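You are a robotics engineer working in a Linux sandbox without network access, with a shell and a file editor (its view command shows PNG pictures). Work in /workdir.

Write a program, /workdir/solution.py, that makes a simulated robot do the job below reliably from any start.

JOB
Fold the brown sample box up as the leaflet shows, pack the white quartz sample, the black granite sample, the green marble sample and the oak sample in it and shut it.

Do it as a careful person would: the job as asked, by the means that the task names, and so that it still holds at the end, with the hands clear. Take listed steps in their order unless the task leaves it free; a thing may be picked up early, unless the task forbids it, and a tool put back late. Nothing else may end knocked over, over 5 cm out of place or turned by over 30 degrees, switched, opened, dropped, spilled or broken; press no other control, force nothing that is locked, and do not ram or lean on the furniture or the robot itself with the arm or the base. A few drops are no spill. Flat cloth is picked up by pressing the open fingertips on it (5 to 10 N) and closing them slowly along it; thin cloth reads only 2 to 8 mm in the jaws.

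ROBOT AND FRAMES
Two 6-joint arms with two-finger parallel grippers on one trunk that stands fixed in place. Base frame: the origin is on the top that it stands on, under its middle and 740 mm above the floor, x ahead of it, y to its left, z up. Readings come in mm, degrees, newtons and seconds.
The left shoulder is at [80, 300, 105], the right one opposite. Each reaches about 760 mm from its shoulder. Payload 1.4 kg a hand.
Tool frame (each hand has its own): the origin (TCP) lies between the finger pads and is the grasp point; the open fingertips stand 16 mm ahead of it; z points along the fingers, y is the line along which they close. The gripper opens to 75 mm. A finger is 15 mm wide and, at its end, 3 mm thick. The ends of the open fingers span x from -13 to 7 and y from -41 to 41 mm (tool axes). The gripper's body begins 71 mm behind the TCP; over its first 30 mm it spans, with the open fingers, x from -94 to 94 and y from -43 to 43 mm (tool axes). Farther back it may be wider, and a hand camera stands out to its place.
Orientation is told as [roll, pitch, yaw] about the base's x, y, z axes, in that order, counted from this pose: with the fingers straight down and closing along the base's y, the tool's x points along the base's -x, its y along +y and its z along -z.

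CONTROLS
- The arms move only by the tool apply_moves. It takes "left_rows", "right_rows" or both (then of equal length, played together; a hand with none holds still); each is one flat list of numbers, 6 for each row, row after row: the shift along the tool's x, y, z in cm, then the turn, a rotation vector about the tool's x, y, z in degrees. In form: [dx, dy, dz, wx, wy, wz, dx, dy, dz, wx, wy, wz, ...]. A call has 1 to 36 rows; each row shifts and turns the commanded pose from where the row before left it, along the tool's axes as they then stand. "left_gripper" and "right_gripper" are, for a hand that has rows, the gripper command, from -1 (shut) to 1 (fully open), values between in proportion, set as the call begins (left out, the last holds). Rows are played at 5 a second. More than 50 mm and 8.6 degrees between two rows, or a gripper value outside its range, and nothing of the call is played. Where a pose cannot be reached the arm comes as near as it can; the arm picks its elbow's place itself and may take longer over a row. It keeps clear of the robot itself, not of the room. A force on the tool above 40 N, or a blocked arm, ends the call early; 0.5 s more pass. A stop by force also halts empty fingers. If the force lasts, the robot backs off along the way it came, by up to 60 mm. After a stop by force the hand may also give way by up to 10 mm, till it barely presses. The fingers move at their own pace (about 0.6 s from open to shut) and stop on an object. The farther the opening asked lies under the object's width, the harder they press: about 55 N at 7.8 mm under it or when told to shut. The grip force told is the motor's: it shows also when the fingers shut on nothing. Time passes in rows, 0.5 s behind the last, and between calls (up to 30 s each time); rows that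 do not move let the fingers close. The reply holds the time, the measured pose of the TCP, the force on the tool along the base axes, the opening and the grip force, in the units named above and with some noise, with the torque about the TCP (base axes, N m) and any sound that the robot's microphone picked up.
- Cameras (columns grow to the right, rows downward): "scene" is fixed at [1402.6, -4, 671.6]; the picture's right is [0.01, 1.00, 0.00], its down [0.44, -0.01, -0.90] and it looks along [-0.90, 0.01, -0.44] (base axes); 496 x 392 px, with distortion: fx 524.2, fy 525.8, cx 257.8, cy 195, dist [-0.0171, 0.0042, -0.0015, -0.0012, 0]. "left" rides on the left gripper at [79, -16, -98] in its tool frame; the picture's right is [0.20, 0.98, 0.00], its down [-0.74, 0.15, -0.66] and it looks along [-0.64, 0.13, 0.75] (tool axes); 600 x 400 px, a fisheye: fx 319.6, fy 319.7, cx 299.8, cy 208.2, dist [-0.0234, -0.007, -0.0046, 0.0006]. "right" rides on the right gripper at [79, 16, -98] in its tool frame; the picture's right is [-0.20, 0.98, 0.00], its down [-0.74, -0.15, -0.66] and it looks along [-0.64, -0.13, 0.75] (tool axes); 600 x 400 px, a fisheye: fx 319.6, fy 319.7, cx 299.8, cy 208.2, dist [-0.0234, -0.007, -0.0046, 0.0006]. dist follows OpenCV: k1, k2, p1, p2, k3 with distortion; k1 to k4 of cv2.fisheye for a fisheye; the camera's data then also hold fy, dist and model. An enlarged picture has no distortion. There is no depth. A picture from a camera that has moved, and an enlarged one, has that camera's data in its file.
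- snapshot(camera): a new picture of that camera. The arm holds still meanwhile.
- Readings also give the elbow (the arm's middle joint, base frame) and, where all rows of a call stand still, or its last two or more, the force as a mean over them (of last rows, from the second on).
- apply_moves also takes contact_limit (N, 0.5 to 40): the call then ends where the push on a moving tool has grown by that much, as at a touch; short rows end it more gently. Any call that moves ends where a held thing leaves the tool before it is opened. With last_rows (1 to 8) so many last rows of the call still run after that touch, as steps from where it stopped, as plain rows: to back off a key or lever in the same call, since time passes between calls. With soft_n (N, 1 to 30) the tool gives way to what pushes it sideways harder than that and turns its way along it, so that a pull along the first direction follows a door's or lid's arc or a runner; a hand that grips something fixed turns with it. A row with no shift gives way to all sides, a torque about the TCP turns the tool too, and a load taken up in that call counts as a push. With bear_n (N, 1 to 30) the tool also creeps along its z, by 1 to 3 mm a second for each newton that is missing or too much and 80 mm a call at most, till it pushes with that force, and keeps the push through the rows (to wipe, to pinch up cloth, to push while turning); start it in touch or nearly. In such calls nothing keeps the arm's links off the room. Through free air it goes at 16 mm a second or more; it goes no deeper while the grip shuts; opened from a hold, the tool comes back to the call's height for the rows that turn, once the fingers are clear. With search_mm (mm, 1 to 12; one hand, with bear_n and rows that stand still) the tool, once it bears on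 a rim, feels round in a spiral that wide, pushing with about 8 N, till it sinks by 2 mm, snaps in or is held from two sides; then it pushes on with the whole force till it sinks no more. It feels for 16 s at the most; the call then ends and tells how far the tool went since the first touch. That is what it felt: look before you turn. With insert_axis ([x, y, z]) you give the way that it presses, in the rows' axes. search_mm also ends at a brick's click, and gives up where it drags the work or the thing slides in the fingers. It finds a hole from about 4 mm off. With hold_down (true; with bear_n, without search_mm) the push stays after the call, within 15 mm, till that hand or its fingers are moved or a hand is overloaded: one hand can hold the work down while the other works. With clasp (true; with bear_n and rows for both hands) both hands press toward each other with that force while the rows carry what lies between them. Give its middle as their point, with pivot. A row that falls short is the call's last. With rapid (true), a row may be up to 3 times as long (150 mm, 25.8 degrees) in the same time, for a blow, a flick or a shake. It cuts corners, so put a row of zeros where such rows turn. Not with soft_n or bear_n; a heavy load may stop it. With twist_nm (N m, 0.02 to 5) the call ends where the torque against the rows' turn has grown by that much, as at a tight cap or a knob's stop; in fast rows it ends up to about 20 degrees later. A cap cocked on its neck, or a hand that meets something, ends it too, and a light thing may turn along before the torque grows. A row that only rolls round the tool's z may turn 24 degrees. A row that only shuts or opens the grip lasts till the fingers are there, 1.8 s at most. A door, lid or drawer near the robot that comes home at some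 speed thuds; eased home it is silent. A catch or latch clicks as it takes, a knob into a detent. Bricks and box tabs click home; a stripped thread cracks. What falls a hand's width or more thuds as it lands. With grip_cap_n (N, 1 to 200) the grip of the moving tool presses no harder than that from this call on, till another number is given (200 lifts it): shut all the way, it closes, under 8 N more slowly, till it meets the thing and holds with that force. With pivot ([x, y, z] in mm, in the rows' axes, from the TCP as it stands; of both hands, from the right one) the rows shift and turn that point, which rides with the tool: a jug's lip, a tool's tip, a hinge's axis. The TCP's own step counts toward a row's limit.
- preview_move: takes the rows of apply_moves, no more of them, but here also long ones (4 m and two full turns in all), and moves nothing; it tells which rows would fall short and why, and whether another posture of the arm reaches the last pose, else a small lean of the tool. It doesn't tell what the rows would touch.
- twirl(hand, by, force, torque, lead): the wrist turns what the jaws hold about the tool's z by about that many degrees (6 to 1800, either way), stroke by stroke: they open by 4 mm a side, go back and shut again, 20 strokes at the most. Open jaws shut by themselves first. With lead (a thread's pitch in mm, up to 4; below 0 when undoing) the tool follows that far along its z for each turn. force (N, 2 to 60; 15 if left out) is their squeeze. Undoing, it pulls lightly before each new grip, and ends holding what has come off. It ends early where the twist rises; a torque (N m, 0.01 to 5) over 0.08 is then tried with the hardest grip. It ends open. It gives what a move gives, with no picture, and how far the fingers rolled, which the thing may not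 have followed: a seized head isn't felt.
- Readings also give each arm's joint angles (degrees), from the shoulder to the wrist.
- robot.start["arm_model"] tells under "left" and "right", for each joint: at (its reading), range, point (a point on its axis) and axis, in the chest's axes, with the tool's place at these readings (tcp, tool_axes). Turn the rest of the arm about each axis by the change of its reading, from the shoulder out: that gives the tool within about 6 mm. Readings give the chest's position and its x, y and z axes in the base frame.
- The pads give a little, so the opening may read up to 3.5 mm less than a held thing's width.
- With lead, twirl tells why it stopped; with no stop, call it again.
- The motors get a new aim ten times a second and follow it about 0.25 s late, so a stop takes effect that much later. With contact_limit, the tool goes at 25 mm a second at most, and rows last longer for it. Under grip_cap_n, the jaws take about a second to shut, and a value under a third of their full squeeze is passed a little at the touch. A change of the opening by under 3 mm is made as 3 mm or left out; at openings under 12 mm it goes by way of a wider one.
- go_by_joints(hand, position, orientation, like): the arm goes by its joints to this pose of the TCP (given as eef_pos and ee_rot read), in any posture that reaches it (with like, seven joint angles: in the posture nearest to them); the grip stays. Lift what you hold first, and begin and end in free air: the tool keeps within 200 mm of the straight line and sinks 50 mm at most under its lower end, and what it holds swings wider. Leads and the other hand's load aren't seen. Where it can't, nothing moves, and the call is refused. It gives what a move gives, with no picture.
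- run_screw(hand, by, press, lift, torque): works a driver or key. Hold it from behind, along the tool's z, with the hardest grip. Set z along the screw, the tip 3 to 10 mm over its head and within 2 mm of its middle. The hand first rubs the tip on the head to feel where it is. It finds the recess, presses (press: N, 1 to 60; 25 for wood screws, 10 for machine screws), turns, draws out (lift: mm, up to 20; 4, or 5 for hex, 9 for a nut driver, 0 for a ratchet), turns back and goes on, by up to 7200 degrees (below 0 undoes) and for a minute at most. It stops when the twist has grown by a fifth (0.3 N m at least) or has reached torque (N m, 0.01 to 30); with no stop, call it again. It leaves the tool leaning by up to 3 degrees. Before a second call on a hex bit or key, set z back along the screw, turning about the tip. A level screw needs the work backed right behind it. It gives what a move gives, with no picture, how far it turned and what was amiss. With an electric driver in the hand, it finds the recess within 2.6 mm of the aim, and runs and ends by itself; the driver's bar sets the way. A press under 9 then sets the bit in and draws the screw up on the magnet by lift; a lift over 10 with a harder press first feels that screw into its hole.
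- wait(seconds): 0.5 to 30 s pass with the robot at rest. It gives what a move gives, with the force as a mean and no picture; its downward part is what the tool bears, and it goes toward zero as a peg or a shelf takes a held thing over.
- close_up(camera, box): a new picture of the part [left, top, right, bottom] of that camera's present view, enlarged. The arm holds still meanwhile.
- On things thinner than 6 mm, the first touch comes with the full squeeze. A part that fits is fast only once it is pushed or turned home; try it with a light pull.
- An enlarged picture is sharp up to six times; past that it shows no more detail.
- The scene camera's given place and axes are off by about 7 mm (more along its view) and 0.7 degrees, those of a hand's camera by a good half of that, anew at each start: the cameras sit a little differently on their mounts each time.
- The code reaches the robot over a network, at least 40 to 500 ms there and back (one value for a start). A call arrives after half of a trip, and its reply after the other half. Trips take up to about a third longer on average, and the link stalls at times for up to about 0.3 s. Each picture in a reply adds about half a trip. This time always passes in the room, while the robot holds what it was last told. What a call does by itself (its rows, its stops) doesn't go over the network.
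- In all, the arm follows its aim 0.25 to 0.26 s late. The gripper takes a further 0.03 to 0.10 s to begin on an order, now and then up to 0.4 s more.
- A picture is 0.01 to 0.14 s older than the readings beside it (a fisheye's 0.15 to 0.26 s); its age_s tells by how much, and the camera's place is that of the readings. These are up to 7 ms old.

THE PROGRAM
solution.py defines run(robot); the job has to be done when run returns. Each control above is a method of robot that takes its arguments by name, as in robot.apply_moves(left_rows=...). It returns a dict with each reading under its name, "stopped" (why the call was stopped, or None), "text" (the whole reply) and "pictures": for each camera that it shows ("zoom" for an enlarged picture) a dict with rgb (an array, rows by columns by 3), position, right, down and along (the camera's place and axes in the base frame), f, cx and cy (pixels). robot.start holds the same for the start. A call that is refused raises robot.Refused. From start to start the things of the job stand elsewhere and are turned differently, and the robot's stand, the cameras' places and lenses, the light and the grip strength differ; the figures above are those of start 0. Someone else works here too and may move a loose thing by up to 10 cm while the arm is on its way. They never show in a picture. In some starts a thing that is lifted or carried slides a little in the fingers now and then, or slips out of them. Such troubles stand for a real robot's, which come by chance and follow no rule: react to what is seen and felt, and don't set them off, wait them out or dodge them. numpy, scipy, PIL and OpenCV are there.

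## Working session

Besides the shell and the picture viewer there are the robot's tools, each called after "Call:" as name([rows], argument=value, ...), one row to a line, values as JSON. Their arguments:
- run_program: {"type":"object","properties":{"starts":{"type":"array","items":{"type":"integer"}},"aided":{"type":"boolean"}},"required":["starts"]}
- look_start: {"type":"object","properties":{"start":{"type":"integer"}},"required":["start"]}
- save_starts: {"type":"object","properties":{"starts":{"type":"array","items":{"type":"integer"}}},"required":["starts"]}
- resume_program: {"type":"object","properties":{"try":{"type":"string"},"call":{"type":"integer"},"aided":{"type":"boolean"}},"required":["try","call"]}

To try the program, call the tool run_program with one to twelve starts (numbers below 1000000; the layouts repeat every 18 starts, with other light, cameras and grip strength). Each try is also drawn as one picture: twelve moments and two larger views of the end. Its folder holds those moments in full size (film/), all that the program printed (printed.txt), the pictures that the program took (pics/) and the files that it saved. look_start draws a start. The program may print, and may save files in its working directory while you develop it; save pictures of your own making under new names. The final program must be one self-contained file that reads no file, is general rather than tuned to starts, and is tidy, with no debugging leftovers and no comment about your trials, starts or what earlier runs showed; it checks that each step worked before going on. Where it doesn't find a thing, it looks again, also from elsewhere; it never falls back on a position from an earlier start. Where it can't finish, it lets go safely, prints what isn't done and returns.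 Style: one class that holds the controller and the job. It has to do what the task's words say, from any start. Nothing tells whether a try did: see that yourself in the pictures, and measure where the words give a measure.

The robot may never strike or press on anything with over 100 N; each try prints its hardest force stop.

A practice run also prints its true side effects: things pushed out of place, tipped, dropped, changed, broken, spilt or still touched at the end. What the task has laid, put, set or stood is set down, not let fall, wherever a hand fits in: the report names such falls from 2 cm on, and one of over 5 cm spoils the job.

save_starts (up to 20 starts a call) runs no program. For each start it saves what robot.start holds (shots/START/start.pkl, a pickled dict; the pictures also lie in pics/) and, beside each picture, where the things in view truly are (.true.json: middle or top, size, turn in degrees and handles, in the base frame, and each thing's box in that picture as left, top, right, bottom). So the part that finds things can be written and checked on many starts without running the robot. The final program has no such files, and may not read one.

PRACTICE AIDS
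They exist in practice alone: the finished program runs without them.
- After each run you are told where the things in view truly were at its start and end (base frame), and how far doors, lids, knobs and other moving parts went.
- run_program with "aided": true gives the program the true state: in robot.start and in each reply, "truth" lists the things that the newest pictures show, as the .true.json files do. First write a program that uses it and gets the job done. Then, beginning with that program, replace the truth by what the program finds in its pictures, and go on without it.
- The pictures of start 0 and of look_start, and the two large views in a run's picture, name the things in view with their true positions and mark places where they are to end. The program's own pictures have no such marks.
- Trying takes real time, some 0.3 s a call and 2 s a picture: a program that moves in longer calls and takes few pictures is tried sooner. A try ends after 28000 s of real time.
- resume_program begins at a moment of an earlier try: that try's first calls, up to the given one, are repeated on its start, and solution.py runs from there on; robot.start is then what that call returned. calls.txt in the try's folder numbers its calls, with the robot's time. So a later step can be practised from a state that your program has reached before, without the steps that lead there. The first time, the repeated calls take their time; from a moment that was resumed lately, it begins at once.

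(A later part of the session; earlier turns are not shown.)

```bash
cd /workdir; cat src/a_geometry.py src/b_box.py
```

```text
"""Folds a flat mailer box as its leaflet shows, packs four samples in it and shuts it.

Lengths are in mm, angles in degrees, forces in N. Points are in the base frame unless they are said
to be in the box's frame: origin in the middle of its floor, X to its right, Y toward its lid.
"""
import re
from collections import namedtuple
from contextlib import suppress
from functools import partial
from itertools import product

import cv2
import numpy as np
from scipy import ndimage, optimize
from scipy.spatial.transform import Rotation

# ------------------------------------------------------------------------------------ geometry

EX, EY, UP = np.eye(3)
ZERO = np.zeros(3)
DOWN = np.diag([-1., 1., -1.])


def cos_sin(degrees):
    return np.cos(np.radians(degrees)), np.sin(np.radians(degrees))


def wrap(degrees):
    return (degrees + 180) % 360 - 180


def length(vectors):
    return np.sqrt(dot(vectors, vectors))


def dot(a, b):
    return np.einsum('...i,...i', a, b)


def toward(azimuth):
    c, s = cos_sin(azimuth)
    return np.stack([c, s, 0 * c], -1)


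def azimuth_of(vector):
    return np.degrees(np.arctan2(vector[..., 1], vector[..., 0]))


def turn_by(vectors):
    if np.ndim(vectors) == 1:
        return cv2.Rodrigues(np.radians(vectors))[0]
    return Rotation.from_rotvec(np.radians(vectors).reshape(-1, 3)).as_matrix().reshape(*vectors.shape, 3)


def turn_of(axes):
    return np.degrees(Rotation.from_matrix(axes).as_rotvec())


def tool(heading, lean=0., lean_to=0.):
    """Axes of a hand that points down, its camera behind `heading`, its wrist leant toward `lean_to`."""
    return turn_by(lean * toward(lean_to + 90)) @ turn_by(heading * UP) @ DOWN


def fingers(along, edge):
    """Axes of a hand whose fingers point `along`, with their straight edge toward `edge`."""
    x = edge - along * (edge @ along)
    x = x / length(x)
    return np.stack([x, np.cross(along, x), along], 1)


# ------------------------------------------------------------------------------------ the arms

HANDS = ('left', 'right')
OTHER = {'left': 'right', 'right': 'left'}
SIDE = {'left': 1, 'right': -1}
FOOT = {hand: np.array([60., 300. * SIDE[hand], 105.]) for hand in HANDS}
LOW = np.array([-148., -88., 2., -88., -88., -118.])
HIGH = np.array([148., 118., 175., 88., 88., 118.])
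STIFFNESS = np.array([80., 80., 80., 10., 10., 10.])          # N m / rad
UPPER_ARM, FOREARM, FOREARM_BEND, WRIST_LINK = 264., 252.24, 13.76, 74.
TIP = np.array([-3., 0., 16.])                                # the fingertips' middle, from the TCP
WRIST_TO_TIP = np.array([44., 0., 166.3]) + TIP


def links(hand, joints):
    """Origins [..., 5, 3] and axes [..., 5, 3, 3] of foot, upper arm, forearm, wrist and fingertips."""
    swing, q2, q3, q4, q5, q6 = np.moveaxis(joints, -1, 0)
    out, side = toward(swing), toward(swing + 90)

    def pitched(angle):
        c, s = cos_sin(angle[..., None])
        return np.stack([c * out - s * UP, side, s * out + c * UP], -1)

    foot, upper, fore, wrist = map(pitched, (0 * q2, q2, q2 + q3 - FOREARM_BEND, q2 + q3 + q4))
    (c5, s5), (c6, s6) = cos_sin(q5[..., None]), cos_sin(q6[..., None])
    across = c5 * side - s5 * wrist[..., 2]
    tip = np.stack([c6 * wrist[..., 0] + s6 * across, c6 * across - s6 * wrist[..., 0],
                    c5 * wrist[..., 2] + s5 * side], -1)
    steps = [FOOT[hand] + 0 * out, 20 * out, UPPER_ARM * upper[..., 2],
             FOREARM * fore[..., 2] + WRIST_LINK * wrist[..., 2], tip @ WRIST_TO_TIP]
    return np.cumsum(np.stack(steps, -2), -2), np.stack([foot, upper, fore, wrist, tip], -3)


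def forward(hand, joints):
    origins, axes = links(hand, joints)
    return origins[..., 4, :], axes[..., 4, :, :]


def inverse(hand, tip, axes):
    """Joint angles for a pose of the fingertips; not a number where it lies beyond the arm's length."""
    wrist = tip - axes @ WRIST_TO_TIP - FOOT[hand]
    swing = azimuth_of(wrist)
    out, side, x, z = toward(swing), toward(swing + 90), axes[..., 0], axes[..., 2]
    pitch = np.degrees(np.arctan2(dot(z, out), z[..., 2]))
    pitch = (pitch + 45) % 360 - 45
    c, s = cos_sin(pitch)
    far, high = dot(wrist, out) - WRIST_LINK * s - 20, wrist[..., 2] - WRIST_LINK * c
    cosine = (far ** 2 + high ** 2 - UPPER_ARM ** 2 - FOREARM ** 2) / (2 * UPPER_ARM * FOREARM)
    bend = np.arccos(np.where(abs(cosine) <= 1, cosine, np.nan))
    q2 = np.degrees(np.arctan2(far, high) - np.arctan2(FOREARM * np.sin(bend), UPPER_ARM + FOREARM * np.cos(bend)))
    q3 = np.degrees(bend) + FOREARM_BEND
    level = c[..., None] * out - s[..., None] * UP
    q5 = np.degrees(np.arcsin(np.clip(dot(z, side), -1, 1)))
    q6 = np.degrees(np.arctan2(dot(np.cross(level, x), z), dot(level, x)))
    return np.stack([swing, q2, q3, pitch - q2 - q3, q5, q6], -1)


def joints_for(hand, aim):
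    """Joint angles for aims. Where its wrist would bend too far, a hand leans toward its foot: more so high up."""
    joints = inverse(hand, aim.tip, aim.axes)
    lean = np.clip(1.3 * np.nan_to_num(joints[..., 3] - 82), 0, np.interp(aim.tip[..., 2], [45, 75], [2, 15]))
    return inverse(hand, aim.tip, turn_by(lean[..., None] * toward(joints[..., 0] - 90)) @ aim.axes)


def spare(joints):
    """How far the joints are from their limits."""
    return np.nan_to_num(np.minimum(joints - LOW, HIGH - joints), nan=-99.).min(-1)


def levers(hand, joints):
    """Joint torques (N m) for each newton of push at the fingertips, and for each N m of twist."""
    origins, axes = links(hand, joints)
    points = origins[..., [0, 1, 2, 3, 3, 3], :]
    points[..., 3, :] -= WRIST_LINK * axes[..., 3, :, 2]
    side = axes[..., 0, :, 1]
    about = np.stack([axes[..., 0, :, 2], side, side, side, -axes[..., 3, :, 0], axes[..., 4, :, 2]], -2)
    return np.cross(about, origins[..., 4:, :] - points) / 1000, about


def bent(hand, joints, push, twist):
    """The joint angles to ask for, so that the soft arm stands at `joints` while it pushes and twists."""
    per_push, per_twist = levers(hand, joints)
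    return joints + np.degrees((dot(per_push, push[..., None, :]) + dot(per_twist, twist[..., None, :])) / STIFFNESS)


# An arm's bulk as balls: link, middle in that link's axes, radius. The fingers' balls come last.
BULK = np.array(
    [(0, 0, 0, z, 56) for z in (-65, 0)]
    + [(1, 0, 0, z, 42) for z in (60, 115, 170, 220, 264)]
    + [(2, -55 + 55 * t, 0, 25 + 227 * t, 37) for t in np.linspace(0, .85, 6)]
    + [(3, 0, 0, -74, 48)] + [(3, x, 0, 0, 42) for x in (-65, -25, 15)]
    + [(4, -41, 0, -145, 33)] + [(4, x, y, -102, 24) for x in (-72, -41, -10) for y in (-22, 22)]
    + [(4, 40, -8, -110, 17), (4, 82, -16, -116, 19)]
    + [(4, x, y * (r - 5), z, r) for x, z, r in ((0, -6, 6), (0, -28, 9), (0, -56, 12), (-25, -30, 9), (-52, -58, 12))
       for y in (-1, 1)], float)
RADII = BULK[:, 4]
FIRST_FOREARM, FIRST_WRIST, FIRST_HAND, FIRST_FINGER = 7, 13, 17, len(BULK) - 10
TABLE_WEIGHT = np.where(np.arange(len(BULK)) < FIRST_FINGER, 1, 3)      # fingers have to come close to the table
TABLE_GRACE = np.where(BULK[:, 3] == -6, 99, 0)
POLE_RADIUS, POLE_FOOT_RADIUS, POLE_FOOT_HEIGHT = 28., 50., 95.


def hand_balls(hand, tip, axes, jaws):
    """Middles [..., ball, 3] of the balls that make up a hand."""
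    local = BULK[FIRST_HAND:, 1:4] * [1, SIDE[hand], 1]
    apart = np.sign(local * EY) * (np.arange(FIRST_HAND, len(BULK)) >= FIRST_FINGER)[:, None] / 2
    return tip[..., None, :] + (local + apart * np.asarray(jaws)[..., None, None]) @ np.swapaxes(axes, -1, -2)


def balls(hand, joints, jaws):
    """Middles [..., ball, 3] of the balls that make up an arm."""
    origins, axes = links(hand, np.nan_to_num(joints))
    parts = [origins[..., link, None, :] + BULK[BULK[:, 0] == link, 1:4] @ np.swapaxes(axes[..., link, :, :], -1, -2)
             for link in range(4)]
    return np.concatenate(parts + [hand_balls(hand, origins[..., 4, :], axes[..., 4, :, :], jaws)], -2)


def gap_between(a, radii_a, b, radii_b):
    """The least gap between two sets of balls."""
    square = dot(a, a)[..., :, None] + dot(b, b)[..., None, :] - 2 * a @ np.swapaxes(b, -1, -2)
    return (np.sqrt(np.maximum(square, 0)) - radii_a[:, None] - radii_b).min((-1, -2))


def gap_between_arms(a, b):
    return gap_between(a[..., FIRST_FOREARM:, :], RADII[FIRST_FOREARM:], b[..., FIRST_FOREARM:, :], RADII[FIRST_FOREARM:])


def gap_to_robot(middles):
    """An arm's least gap to the camera pole and to its own foot and upper arm."""
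    rest, radii = middles[..., 2:, :], RADII[2:]
    out = length(rest[..., :2])
    pole = np.minimum(out - POLE_RADIUS, np.maximum(out - POLE_FOOT_RADIUS, rest[..., 2] - POLE_FOOT_HEIGHT)) - radii
    own = gap_between(middles[..., FIRST_HAND:, :], RADII[FIRST_HAND:], middles[..., :FIRST_FOREARM, :], RADII[:FIRST_FOREARM])
    return np.minimum(pole.min(-1), own - 12)


def gap_to_table(middles):
    return ((middles[..., 2] - RADII) * TABLE_WEIGHT + TABLE_GRACE)[..., 2:].min(-1)


# ------------------------------------------------------------------------------------ the box

CARD = 3.
HALF, WALL = 76.5, 48.                  # the floor's half width between creases; the walls' height
EAR_CREASE, TOP_CREASE, INNER_CREASE = 73.2, -124.5, -131.2
LID_CREASE, FLAP_CREASE, WING_CREASE = 124.5, 267.7, 71.8
FRONT_END, TAB_END, FLAP_END = -175.5, -178.7, 307.
NAME, END = {-1: 'left', 1: 'right'}, {-1: 'front', 1: 'back'}
Panel = namedtuple('Panel', 'parent crease outward outline')


def mirrored(half):
    return half + [(-x, y) for x, y in reversed(half)]


def flat_panels():
    """Each panel of the flat blank: what it hangs on, a point of that crease, its way outward, its outline."""
    panels = {
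        'floor': Panel(None, None, None, mirrored([(HALF, -HALF), (HALF, HALF)])),
        'front wall': Panel('floor', (0, -HALF), -EY, mirrored([(75.5, TOP_CREASE), (75.5, -HALF)])),
        'wall top': Panel('front wall', (0, TOP_CREASE), -EY, mirrored([(72.5, INNER_CREASE), (72.5, TOP_CREASE)])),
        'inner wall': Panel('wall top', (0, INNER_CREASE), -EY, mirrored([
            (26, FRONT_END), (26, TAB_END), (58, TAB_END), (58, FRONT_END), (71.7, FRONT_END), (71.7, INNER_CREASE)])),
        'back wall': Panel('floor', (0, HALF), EY, mirrored([(75.5, HALF), (75.5, LID_CREASE)])),
        'lid': Panel('back wall', (0, LID_CREASE), EY, mirrored([(WING_CREASE, LID_CREASE), (WING_CREASE, FLAP_CREASE)])),
        'lid flap': Panel('lid', (0, FLAP_CREASE), EY, mirrored([(66, FLAP_CREASE), (55, FLAP_END)]))}
    for sign, name in NAME.items():
        def outline(*points):
            return [(sign * x, y) for x, y in points[::sign]]

        side = f'{name} side'
        panels[side] = Panel('floor', (sign * HALF, 0), sign * EX, outline(
            (HALF, -EAR_CREASE), (124.3, -EAR_CREASE), (124.3, EAR_CREASE), (HALF, EAR_CREASE)))
        panels[f'{name} front ear'] = Panel(side, (0, -EAR_CREASE), -EY, outline(
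            (78.5, -131.7), (111, -131.7), (122.4, -113), (122.4, -EAR_CREASE), (78.5, -EAR_CREASE)))
        panels[f'{name} back ear'] = Panel(side, (0, EAR_CREASE), EY, outline(
            (78.5, EAR_CREASE), (122.4, EAR_CREASE), (122.4, 110), (113, 129.3), (78.5, 129.3)))
        panels[f'{name} lid wing'] = Panel('lid', (sign * WING_CREASE, 0), sign * EX, outline(
            (WING_CREASE, 131.5), (84, 134), (101, 152), (111, 176), (111, 245), (WING_CREASE, 259)))
    return panels


PANELS = flat_panels()
CREASES = [name for name in PANELS if name != 'floor']
LOCKED = {'front wall': (90, 82), 'wall top': (86, -9), 'inner wall': (94, 60),
          **{f'{name} {part}': (90, -9) for name in NAME.values() for part in ('side', 'front ear')}}


def folded(angles):
    """For each panel the turn and the shift that take it from the flat blank to its place in the box's frame."""
    places = {'floor': (np.eye(3), ZERO)}
    for name in CREASES:
        panel = PANELS[name]
        point = np.array([*panel.crease, CARD / 2])
        turn = turn_by(angles[name] * np.array([panel.outward[1], -panel.outward[0], 0]))
        axes, shift = places[panel.parent]
        places[name] = axes @ turn, axes @ (point - turn @ point) + shift
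    return places


def card_points(angles):
    """Points spread over the card: where they lie on the flat blank, and where they are in the box's frame."""
    flat, places = [], folded(angles)
    for name, panel in PANELS.items():
        corners = np.array([(x, y, CARD / 2) for x, y in panel.outline])
        flat.append(np.vstack([corners, (corners + np.roll(corners, 1, 0)) / 2, corners.mean(0)]))
    return np.vstack(flat), np.vstack([points @ places[name][0].T + places[name][1] for name, points in zip(PANELS, flat)])


def on_lid(back, lid):
    """For these angles of the back wall and the lid: the middle of the lid's crease, and the ways along and into it."""
    c, s = cos_sin(back)
    origin = np.array([0, HALF + WALL * c, CARD / 2 + WALL * s])
    c, s = cos_sin(back + lid)
    return origin, np.array([0, c, s]), np.array([0, -s, c])


def gap_to_box(middles, radii, angles, names=PANELS):
    """The least gap between balls, given in the box's frame, and these panels."""
    places, gaps = folded(angles), []
    for name in names:
        axes, shift = places[name]
        outline = np.array(PANELS[name].outline)
        flat = (middles - shift) @ axes
        beyond = flat - np.clip(flat, [*outline.min(0), 0], [*outline.max(0), CARD])
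        gaps.append((length(beyond) - radii).min(-1))
    return np.min(gaps, 0)


# A pose of the fingertips, with the force and the torque (N m) that they exert and the opening of the jaws.
Aim = namedtuple('Aim', 'tip axes jaws push twist', defaults=[0., ZERO, ZERO])


def raised(aim, by):
    return Aim(aim.tip + by * UP, aim.axes, aim.jaws)


def drawn_back(aim, by):
    return Aim(aim.tip - by * aim.axes[:, 2], aim.axes, aim.jaws)


def by_finger(point, axes, jaws, finger, push=ZERO):
    """The aim that puts the pad of one finger (1 or -1 along the tool's y) on a point."""
    lever = axes[:, 1] * finger * jaws / 2
    return Aim(point - lever, axes, jaws, push, np.cross(lever, push) / 1000)


def across(point, outward, flip):
    """Makes aims for jaws that close across a crease, by the place of one finger's pad (1: the outer finger)."""
    azimuth = azimuth_of(outward)

    def aim(far, high, jaws, lean=0., push=(0, 0), finger=1):
        return by_finger(point + far * outward + high * UP, tool(azimuth + 90 * flip, lean, azimuth), jaws,
                         -flip * finger, push[0] * outward + push[1] * UP)
    return aim


def swept(at, radius, angle, lean, along, lift):
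    """The aim of a pad on the edge of a strip at this angle, that pushes along the strip and lifts it."""
    c, s = cos_sin(angle)
    return at(radius * c + 1.5 * s, (radius + 2) * s * (1 - .1 * s ** 2), 40, lean, (-along * c - lift * s, lift * c - along * s))


def on_front(way, lean, jaws=0., tilt=0.):
    """The grip on the locked front wall, with the box tipped back by `tilt`."""
    turn, hinge = turn_by(-tilt * EX), HALF * EY
    return Aim(hinge + turn @ (np.array([15 * way, -73, 22]) - hinge), turn @ tool(90 + 90 * way, lean, 90 - 90 * way), jaws)


def behind_lid(heading, back, lid, far=105., off=2., push=ZERO):
    """The aim of a finger on the lid's outside."""
    origin, along, inward = on_lid(back, lid)
    return Aim(origin + far * along - off * inward, tool(heading, np.interp(back + lid, [100, 160], [36, 25]), 90), 0., push)


def stacked(aims):
    return Aim(*(np.array(field, float) for field in zip(*aims)))


def picked(aims, index):
    return Aim(*(field[index] for field in aims))


def carried(aim, axes, origin):
    """Aims that are given in a frame, told in the frame outside."""
    def turned(vectors):
        return dot(axes, vectors[..., None, :])

    return Aim(turned(aim.tip) + origin, axes @ aim.axes, aim.jaws, turned(aim.push), turned(aim.twist))


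def frame_of(place):
    """Axes and origin of a thing that stands at (x, y, yaw), or of a stack of them."""
    place = np.asarray(place, float)
    x = toward(place[..., 2])
    return np.stack([x, toward(place[..., 2] + 90), UP + 0 * x], -1), place * [1, 1, 0]


def shift_to(place, start):
    shift = np.asarray(place) - start
    shift[..., 2] = wrap(shift[..., 2])
    return shift


def apart(places, place):
    """How far the box's walls have to go between places."""
    return length(shift_to(places, place) * [1, 1, 2.])


def bulk(hand, aim):
    """How far an aim is from the joints' limits, and the arm's balls, as it stands and as it is asked to."""
    joints = joints_for(hand, aim)
    asked = bent(hand, np.nan_to_num(joints), aim.push, aim.twist)
    return np.minimum(spare(joints), spare(asked)), balls(hand, joints, aim.jaws), balls(hand, asked, aim.jaws)


def clear_of_box(aims, angles):
    """The least gap between the box and either hand at these aims, leaving out the very fingertips."""
    kept = BULK[FIRST_HAND:, 3] != -6
    return np.min([gap_to_box(hand_balls(hand, aims.tip, aims.axes, aims.jaws)[..., kept, :], RADII[FIRST_HAND:][kept], angles)
                   for hand in HANDS], 0)


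def presses(points, force, angles):
    """Ways [way, aim] for a hand to hold the card down at one of these points."""
    aims = [Aim(np.array([*point, 2.]), tool(heading, lean, to), 0., -force * UP) for point in points
            for heading in range(0, 360, 45) for lean in (12, 26, 38) for to in range(0, 360, 45)]
    ways = stacked([stacked([raised(aim, 90), raised(aim, 8), aim]) for aim in aims])
    return picked(ways, clear_of_box(ways, angles)[:, -1] > 4)


def lid_lifts(angles):
    """Ways [way, aim] for a finger to get behind the lid and to bring it over till it stands ajar."""
    back, lid = angles['back wall'], min(angles['lid'], 60)
    approach = ((185, 5), (160, 22), (135, 14)) if back + lid < 50 else ((135, 45), (130, 25), (125, 14))
    return stacked([stacked(
        [behind_lid(heading, back, lid, far, off) for far, off in approach]
        + [behind_lid(heading, back + t * (90 - back), lid, 130 - 12 * t, 10 - 8 * t) for t in np.linspace(.2, 1, 5)]
        + [behind_lid(heading, 90, angle, push=-UP * angle / 70) for angle in np.linspace(lid, 70, 7)[1:]]) for heading in (0, 180)])


def bearing(hold, push):
    """A hold that also bears against the other hand's push, as far as its own pressure lets it."""
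    return hold._replace(push=hold.push + push * [1, 1, 0] * hold.push[..., 2:] / 25)


def drawn_in(hand, outward):
    """A hand held high and near its foot, swung outward by this angle."""
    azimuth = SIDE[hand] * outward
    return Aim(FOOT[hand] * [1, 1, 0] + 235 * toward(azimuth) + 235 * UP, tool(azimuth, 24, azimuth + 180), 75.)


REST = {hand: drawn_in(hand, 25) for hand in HANDS}

# ------------------------------------------------------------------------------------ the samples

SAMPLE, SAMPLE_HEIGHT, TRAY_FLOOR, GRIP_HEIGHT = 45., 20., 4., 6.
SLOTS = {'white quartz': (-30, 32), 'black granite': (30, 32), 'green marble': (-30, -26), 'oak': (30, -26)}
PICK_LEANS = (-12, 0, 12, 24)

# ------------------------------------------------------------------------------------ the table

LEAST, ENOUGH, AMPLE = 3., 14., 40.                           # room to make do with, to plan with, of no more use
CELL = 10.
CELLS = np.stack(np.meshgrid(np.arange(-300, 901, CELL), np.arange(-800, 801, CELL), 0., indexing='ij'), -1)[:, :, 0]
LOW_THINGS, TALL_THINGS = 30., 280.                           # how high they are taken to be
MOUNTS = np.array([(0, 0, POLE_FOOT_RADIUS)] + [(60, side * y, radius) for side in (1, -1) for y, radius in ((300, 56), (225, 45))])
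PLACES = np.stack(np.meshgrid(np.arange(140, 501, 20.), np.arange(-300, 301, 20.), np.arange(-180, 180, 10.), indexing='ij'), -1)


def distances_to(cells):
    """For each cell of the table's map, how far it is from the marked cells; below zero within them."""
    if not cells.any():
        return np.full(cells.shape, 999.)
    return CELL * (ndimage.distance_transform_edt(~cells) - ndimage.distance_transform_edt(cells) + cells - .5)


def looked_up(field, points):
    index = ((points[..., :2] - CELLS[0, 0, :2]) / CELL + .5).astype(int)
    return field[index[..., 0].clip(0, field.shape[0] - 1), index[..., 1].clip(0, field.shape[1] - 1)]


# A step of the job: the manoeuvre, its styles for each hand, the ways to hold the box for it (from the box's angles),
# the angles that it should leave with the least that will do, and up to which Y the card must be clear of the robot.
Step = namedtuple('Step', 'words script styles holds result clear_to sample', defaults=[999., None])
Plan = namedtuple('Plan', 'step angles aims holds')
Choice = namedtuple('Choice', 'room hand style aims hold')
```

```bash
cd /workdir; cat src/c_pictures.py src/d_motion.py
```

```text
# ------------------------------------------------------------------------------------ pictures

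# A picture with its camera's name and joint angles, the camera's place and axes as seen from the fingertips,
# its edge maps, sharp and softened, and which of its pixels are clear of the robot.
Shot = namedtuple('Shot', 'camera picture joints eye axes edges soft clear')
# Points on straight lines: their ways along them, and whether the line is a dark one or a step in colour.
Lines = namedtuple('Lines', 'points ways dark')
Fit = namedtuple('Fit', 'score match shown state certainty')
DIRECTIONS = np.arange(0, 180, 15)
MATCH = .2                                                    # the least share of its lines that a picture of the box shows
FINGER = np.array([(14, -4, 4), (14, 7, 4), (-12, -4, 4), (14, -4, -70), (14, 28, -62), (-95, -4, -62), (-95, 15, -62)])

# What is tracked, as one vector: the errors of both arms' joints and of the scene camera, the box's place,
# its creases' angles, and an error of the camera that holds for one picture only.
ERRORS = {'left': slice(0, 6), 'right': slice(6, 12), 'scene': slice(12, 18)}
PLACE, ANGLES, JOLT = slice(18, 21), slice(21, 21 + len(CREASES)), slice(-6, None)
FIRST_DOUBTS = np.r_[[1.5, 1, 1, 1.5, 2, 2.5] * 2, 7, 7, 7, .7, .7, .7, 15, 15, 4, [.3] * len(CREASES), .7, .7, .7, .3, .3, .3]


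def pixels(picture, rays):
    """Where rays, given along the camera's right, down and view, meet its picture."""
    x, y, z = np.moveaxis(rays, -1, 0)
    scale = 1 / np.maximum(z, 1)
    if picture.get('model') == 'fisheye':
        off = np.hypot(x, y) + 1e-9
        angle = np.minimum(np.arctan2(off, z), 1.4)
        scale = angle * np.polyval([*picture['dist'][::-1], 1], angle ** 2) / off
    return np.stack([picture['cx'] + picture['f'] * scale * x, picture['cy'] + picture.get('fy', picture['f']) * scale * y], -1)


def cells_of(image, spots):
    """The rows and columns of an image that lie nearest to these pixels."""
    return (spots[..., 1] + .5).clip(0, image.shape[-2] - 1).astype(int), (spots[..., 0] + .5).clip(0, image.shape[-1] - 1).astype(int)


def direction_across(ways):
    return np.round(azimuth_of(ways) / 15 + 6).astype(int) % len(DIRECTIONS)


def edge_maps(rgb):
    """How strongly [kind, direction, row, column] a picture shows a step in colour (0) and a dark line (1)."""
    red, green, blue = np.log(np.moveaxis(rgb, -1, 0) + np.float32(12))
    tones = np.dstack([(red + green + blue) / 3, 1.25 * (red - blue), 4 * (green - .7 * red - .3 * blue)])
    y, x = np.mgrid[-9:10, -9:10]
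    maps = np.zeros((2, len(DIRECTIONS), *red.shape), np.uint8)
    for index, (c, s) in enumerate(zip(*cos_sin(DIRECTIONS))):
        off, fade = x * c + y * s, np.exp(-(y * c - x * s) ** 2 / 24.5)
        step, bell = off * np.exp(-off ** 2 / 2.4) * fade, np.exp(-off ** 2 / 6.5) * fade
        line = bell * (off ** 2 - np.average(off ** 2, weights=bell))
        strength = np.stack([length(cv2.filter2D(tones, -1, step / abs(step).sum())) / .045,
                             cv2.filter2D(tones[..., 0], -1, line / abs(line).sum()).clip(0) / .0175])
        maps[:, index] = 255 * (strength / (strength + 1)) ** 2
    return maps


def tints(picture):
    """For each pixel, on a log scale: its brightness, its red over blue and its red over green."""
    red, green, blue = np.log(np.moveaxis(cv2.GaussianBlur(picture['rgb'], (0, 0), 1.5), -1, 0) + np.float32(12))
    return np.stack([(red + green + blue) / 3, red - blue, red - green])


def sample_colours(bright, yellow, red):
    """Which pixels have the colour of each sample, in the order of SLOTS."""
    return np.array([(bright > 5.05) & (abs(yellow) < .33), bright < 4.15,
                     (red < .05) & (yellow > .1) & (bright < 5.35), (yellow > .75) & (bright > 4.4)])


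def woody(warmth, yellow, red):
    """Which pixels show wood or card, by their warmth against that of the best lit wood."""
    return ((warmth > -.14) | (yellow > .62) & (warmth > -.6)) & (red < .45)


def softened(maps, reach, around):
    """Edge maps that forgive a miss of `reach` cells, less what the grain shows in the cells around."""
    disc = cv2.getStructuringElement(cv2.MORPH_ELLIPSE, (2 * reach + 1,) * 2)
    soft = np.array([[cv2.GaussianBlur(cv2.dilate(part, disc), (0, 0), reach) for part in kind] for kind in maps], np.float32) / 255
    return soft - ndimage.uniform_filter(soft, (1, 1, around, around)) - .02


def along_outline(corners, step):
    """Points spread along an outline's longer sides, and their ways."""
    corners = np.array([(x, y, 0.) for x, y in corners])
    for start, way in zip(corners, np.roll(corners, -1, 0) - corners):
        count = round(length(way) / step)
        for part in (np.arange(count) + .5) / max(count, 1):
            yield start + part * way, way / length(way)


def flat_lines():
    """The edges, creases and slots of the flat blank on both of its faces, and the panel that each point is on."""
    def on_crease(point, name):
        return name != 'floor' and abs((point[:2] - PANELS[name].crease) @ PANELS[name].outward[:2]) < .1

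    rows = [((sign * x, -69.3, CARD), EX, True, 0) for sign in NAME for x in (31, 42, 53)]
    for index, (name, panel) in enumerate(PANELS.items()):
        for point, way in along_outline(panel.outline, 9):
            if not any(on_crease(point, child) for child in CREASES if PANELS[child].parent == name):
                rows += [(point + height * UP, way, on_crease(point, name), index) for height in (0, CARD)]
    *lines, owners = map(np.array, zip(*rows))
    return Lines(*lines), owners


FLAT_LINES, OWNERS = flat_lines()
BOUNDS = np.array([(np.min(panel.outline, 0), np.max(panel.outline, 0)) for panel in PANELS.values()])


def box_lines(angles, eye):
    """The card's lines in the box's frame, and which of them an eye sees there."""
    axes, shifts = map(np.array, zip(*folded(angles).values()))
    points, ways = dot(axes[OWNERS], FLAT_LINES.points[:, None]) + shifts[OWNERS], dot(axes[OWNERS], FLAT_LINES.ways[:, None])
    flat = np.array([0] + [angles[name] for name in CREASES])[OWNERS] < 25
    lines = Lines(points, ways, FLAT_LINES.dark & flat)
    if eye is None:
        return lines, None
    starts, ends = (points - shifts[:, None]) @ axes, (eye - shifts[:, None]) @ axes
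    share = (CARD / 2 - starts[..., 2]) / (ends - starts + 1e-9)[..., 2]
    met = (starts + share[..., None] * (ends - starts))[..., :2]
    hidden = (share > 0) & (share < 1) & (met > BOUNDS[:, :1] - .1).all(-1) & (met < BOUNDS[:, 1:] + .1).all(-1)
    return lines, ~hidden.any(0)


def mount_error(shots, jaws):
    """The shift of a hand's camera that puts the open fingertips where these pictures show them."""
    shot, grey = shots[0], np.max([shot.picture['rgb'] for shot in shots], 0).mean(-1)

    def spots(points, shift=ZERO):
        return pixels(shot.picture, (points - shot.eye - shift) @ shot.axes)

    tips, shown = np.array([(10, side * (jaws / 2 + 1.5), .5) for side in (-1, 1)]), []
    for tip in tips:
        patch = tip + np.arange(-36, 26, .25)[:, None, None] * UP + np.arange(-18, 18, .25)[:, None] * EY
        view = ndimage.gaussian_filter(ndimage.map_coordinates(grey, spots(patch).T[::-1], order=1).T, 1)
        finger, behind = np.percentile(view[:20], 8), np.median(view[-40:])
        labels = ndimage.label(view < (finger + behind) / 2)[0]
        part = labels == np.bincount(labels[:5].ravel(), labels[:5].ravel() > 0).argmax()
        end = np.flatnonzero(part.sum(1) >= 6).max(initial=0)
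        if behind < 1.7 * finger or not 40 < end < len(view) - 8 or part[end - 12].sum() > 40:
            return None
        shown.append(spots(patch[end, part[end - 5]].mean(0)))
    return optimize.least_squares(lambda shift: np.r_[(spots(tips, shift) - shown).ravel() / .6, shift / 3], ZERO).x


def sample_lines():
    corners = mirrored([(SAMPLE / 2, -SAMPLE / 2), (SAMPLE / 2, SAMPLE / 2)])
    rows = [(point + (TRAY_FLOOR + height) * UP, way, False) for point, way in along_outline(corners, 9) for height in (0, SAMPLE_HEIGHT)]
    return Lines(*map(np.array, zip(*rows)))


def square_grid(middle, count, cell):
    steps = cell * np.arange(-count, count + 1)
    return np.stack(np.meshgrid(middle[0] + steps, middle[1] + steps, 0., indexing='ij'), -1)[:, :, 0]


def peaks_of(merits, places, count, spacing):
    """The indices of the highest merits whose places lie well apart."""
    merits, peaks = merits.copy(), []
    for _ in range(count):
        peaks.append(np.unravel_index(merits.argmax(), merits.shape))
        merits[spacing(places, places[peaks[-1]]) < 1] = -np.inf
    return peaks


def viewpoints(hand, target):
    """Aims from which a hand's camera shows a point above its fingers."""
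    axes = np.array([tool(heading, lean, azimuth_of(FOOT[hand] - target)) for heading in range(0, 360, 30) for lean in (0, 15, 30)])
    return stacked([Aim(target - turn @ [82 - .34 * far, -16 * SIDE[hand], .94 * far - 114], turn, 75.) for turn in axes for far in (215, 265)])


class BoxPacker:
    """The controller and the job. A step that fails raises RuntimeError."""

    def __init__(self, robot):
        self.robot = robot
        self.reading = robot.start
        self.offset = {camera: np.zeros(6) for camera in ERRORS}
        self.mount = {hand: ZERO for hand in HANDS}
        self.place, self.angles = np.array([-999., 0, 0]), dict.fromkeys(CREASES, 0.)
        self.doubts = np.diag(FIRST_DOUBTS ** 2)
        self.samples = {}
        self.to_thing = self.to_tall = self.to_void = np.full(CELLS.shape[:2], 999.)
        self.worker, self.holding, self.level, self.rehearsal = None, None, 0., None
        self.trim = {hand: np.zeros(6) for hand in HANDS}
        self.sent = {hand: self.read(hand) for hand in HANDS}
        self.aim = {hand: Aim(*self.sent[hand], 75.) for hand in HANDS}
        self.heard = ''

    # -------------------------------------------------------------------------------- moving

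    def call(self, control, **arguments):
        reply = getattr(self.robot, control)(**arguments)
        if 'left_eef_pos' in reply:
            self.reading = reply
        self.heard += ''.join(line for line in reply['text'].split('\n') if line.startswith('heard'))
        return reply

    def read(self, hand):
        """The fingertips' pose as the motors tell it."""
        axes = Rotation.from_euler('xyz', self.reading[f'{hand}_ee_rot'], degrees=True).as_matrix() @ DOWN
        return np.array(self.reading[f'{hand}_eef_pos'], float) + axes @ TIP, axes

    def joints(self, hand):
        return inverse(hand, *self.read(hand)) + self.offset[hand]

    def pose(self, hand):
        return forward(hand, self.joints(hand))

    def jaws(self, hand):
        return self.reading[f'{hand}_opening']

    def felt(self, hand):
        """The force that the fingertips exert, from how far the soft joints trail their command."""
        joints = inverse(hand, *self.read(hand))
        torque = STIFFNESS * np.radians(inverse(hand, *self.sent[hand]) - self.trim[hand] - joints)
        weight = np.array([1, 1, 1, 4, 4, 4.])
        return np.linalg.lstsq(levers(hand, joints)[0] * weight[:, None], torque * weight, rcond=None)[0]

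    def resync(self, hand):
        """In free air: gives the arm a known command, from which the rows count on."""
        tip, axes = self.read(hand)
        tip = tip + 10 * UP
        self.call('go_by_joints', hand=hand, position=(tip - axes @ TIP).tolist(),
                  orientation=Rotation.from_matrix(axes @ DOWN).as_euler('xyz', degrees=True).tolist())
        self.sent[hand] = tip, axes
        self.aim[hand] = Aim(*self.pose(hand), self.aim[hand].jaws)

    def move(self, ways, mm=30., still=0):
        """Takes the hands through their lists of aims together, by at most `mm` a row."""
        steps = {hand: [] for hand in ways}
        for index in range(max(map(len, ways.values()))):
            legs = {hand: (self.aim[hand], way[min(index, len(way) - 1)]) for hand, way in ways.items()}
            turns = {hand: turn_of(a.axes.T @ b.axes) for hand, (a, b) in legs.items()}
            count = int(np.ceil(max(max(length(b.tip - a.tip) / mm, length(turns[hand]) / 8, length(b.push - a.push) / 3.5, .5)
                                    for hand, (a, b) in legs.items())))
            for hand, (a, b) in legs.items():
                steps[hand] += [Aim(a.tip + t * (b.tip - a.tip), a.axes @ turn_by(t * turns[hand]), b.jaws,
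                                    a.push + t * (b.push - a.push), a.twist + t * (b.twist - a.twist))
                                for t in np.arange(1, count + 1) / count]
                self.aim[hand] = b
        poses = {}
        for hand, aims in steps.items():
            aims = stacked(aims + aims[-1:] * still)
            joints = joints_for(hand, aims)
            if spare(joints).min() < -8:
                self.aim.update({hand: Aim(*self.pose(hand), self.jaws(hand)) for hand in ways})
                raise RuntimeError(f'the {hand} hand does not reach')
            asked = bent(hand, joints, aims.push, aims.twist) - self.offset[hand] + self.trim[hand]
            poses[hand] = list(zip(*forward(hand, np.clip(asked, LOW + 1, HIGH - 1))))
        self.play(poses)

    def play(self, poses):
        """Sends poses as rows. The jaws get the opening of the hands' last aims."""
        index, count = 0, len(next(iter(poses.values())))
        while index < count:
            rows, reached = {hand: [] for hand in poses}, []
            while index < count and len(reached) < 36:
                shifts, turns = {}, {}
                for hand in poses:
                    (tip, axes), (next_tip, next_axes) = self.sent[hand], poses[hand][index]
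                    shifts[hand] = (next_tip - next_axes @ TIP - tip + axes @ TIP) @ axes
                    turns[hand] = turn_of(axes.T @ next_axes)
                parts = 1 + int(max(max(length(shifts[hand]) / 49, length(turns[hand]) / 8.5) for hand in poses))
                for hand in poses:
                    tip, axes = self.sent[hand]
                    rows[hand] += [*(shifts[hand] / parts / 10), *(turns[hand] / parts)]
                    next_axes = axes @ turn_by(turns[hand] / parts)
                    self.sent[hand] = tip + axes @ shifts[hand] / parts + (next_axes - axes) @ TIP, next_axes
                reached.append(index)
                index += parts == 1
            reply = self.call('apply_moves', **{f'{hand}_rows': np.round(rows[hand], 4).tolist() for hand in poses},
                              **{f'{hand}_gripper': float(np.clip(self.aim[hand].jaws / 37.5 - 1, -1, 1)) for hand in poses})
            if reply['stopped']:
                self.sent = {hand: self.read(hand) for hand in HANDS}
                if 'left the tool' in reply['stopped']:
                    index = reached[int(re.search(r'row (\d+)|$', reply['stopped']).group(1) or len(reached)) - 1]
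                    continue
            if reply['stopped'] or 'short by' in reply['text']:
                self.aim = {hand: Aim(*self.pose(hand), self.aim[hand].jaws) for hand in HANDS}
                raise RuntimeError(reply['stopped'] or 'a move fell short')
```

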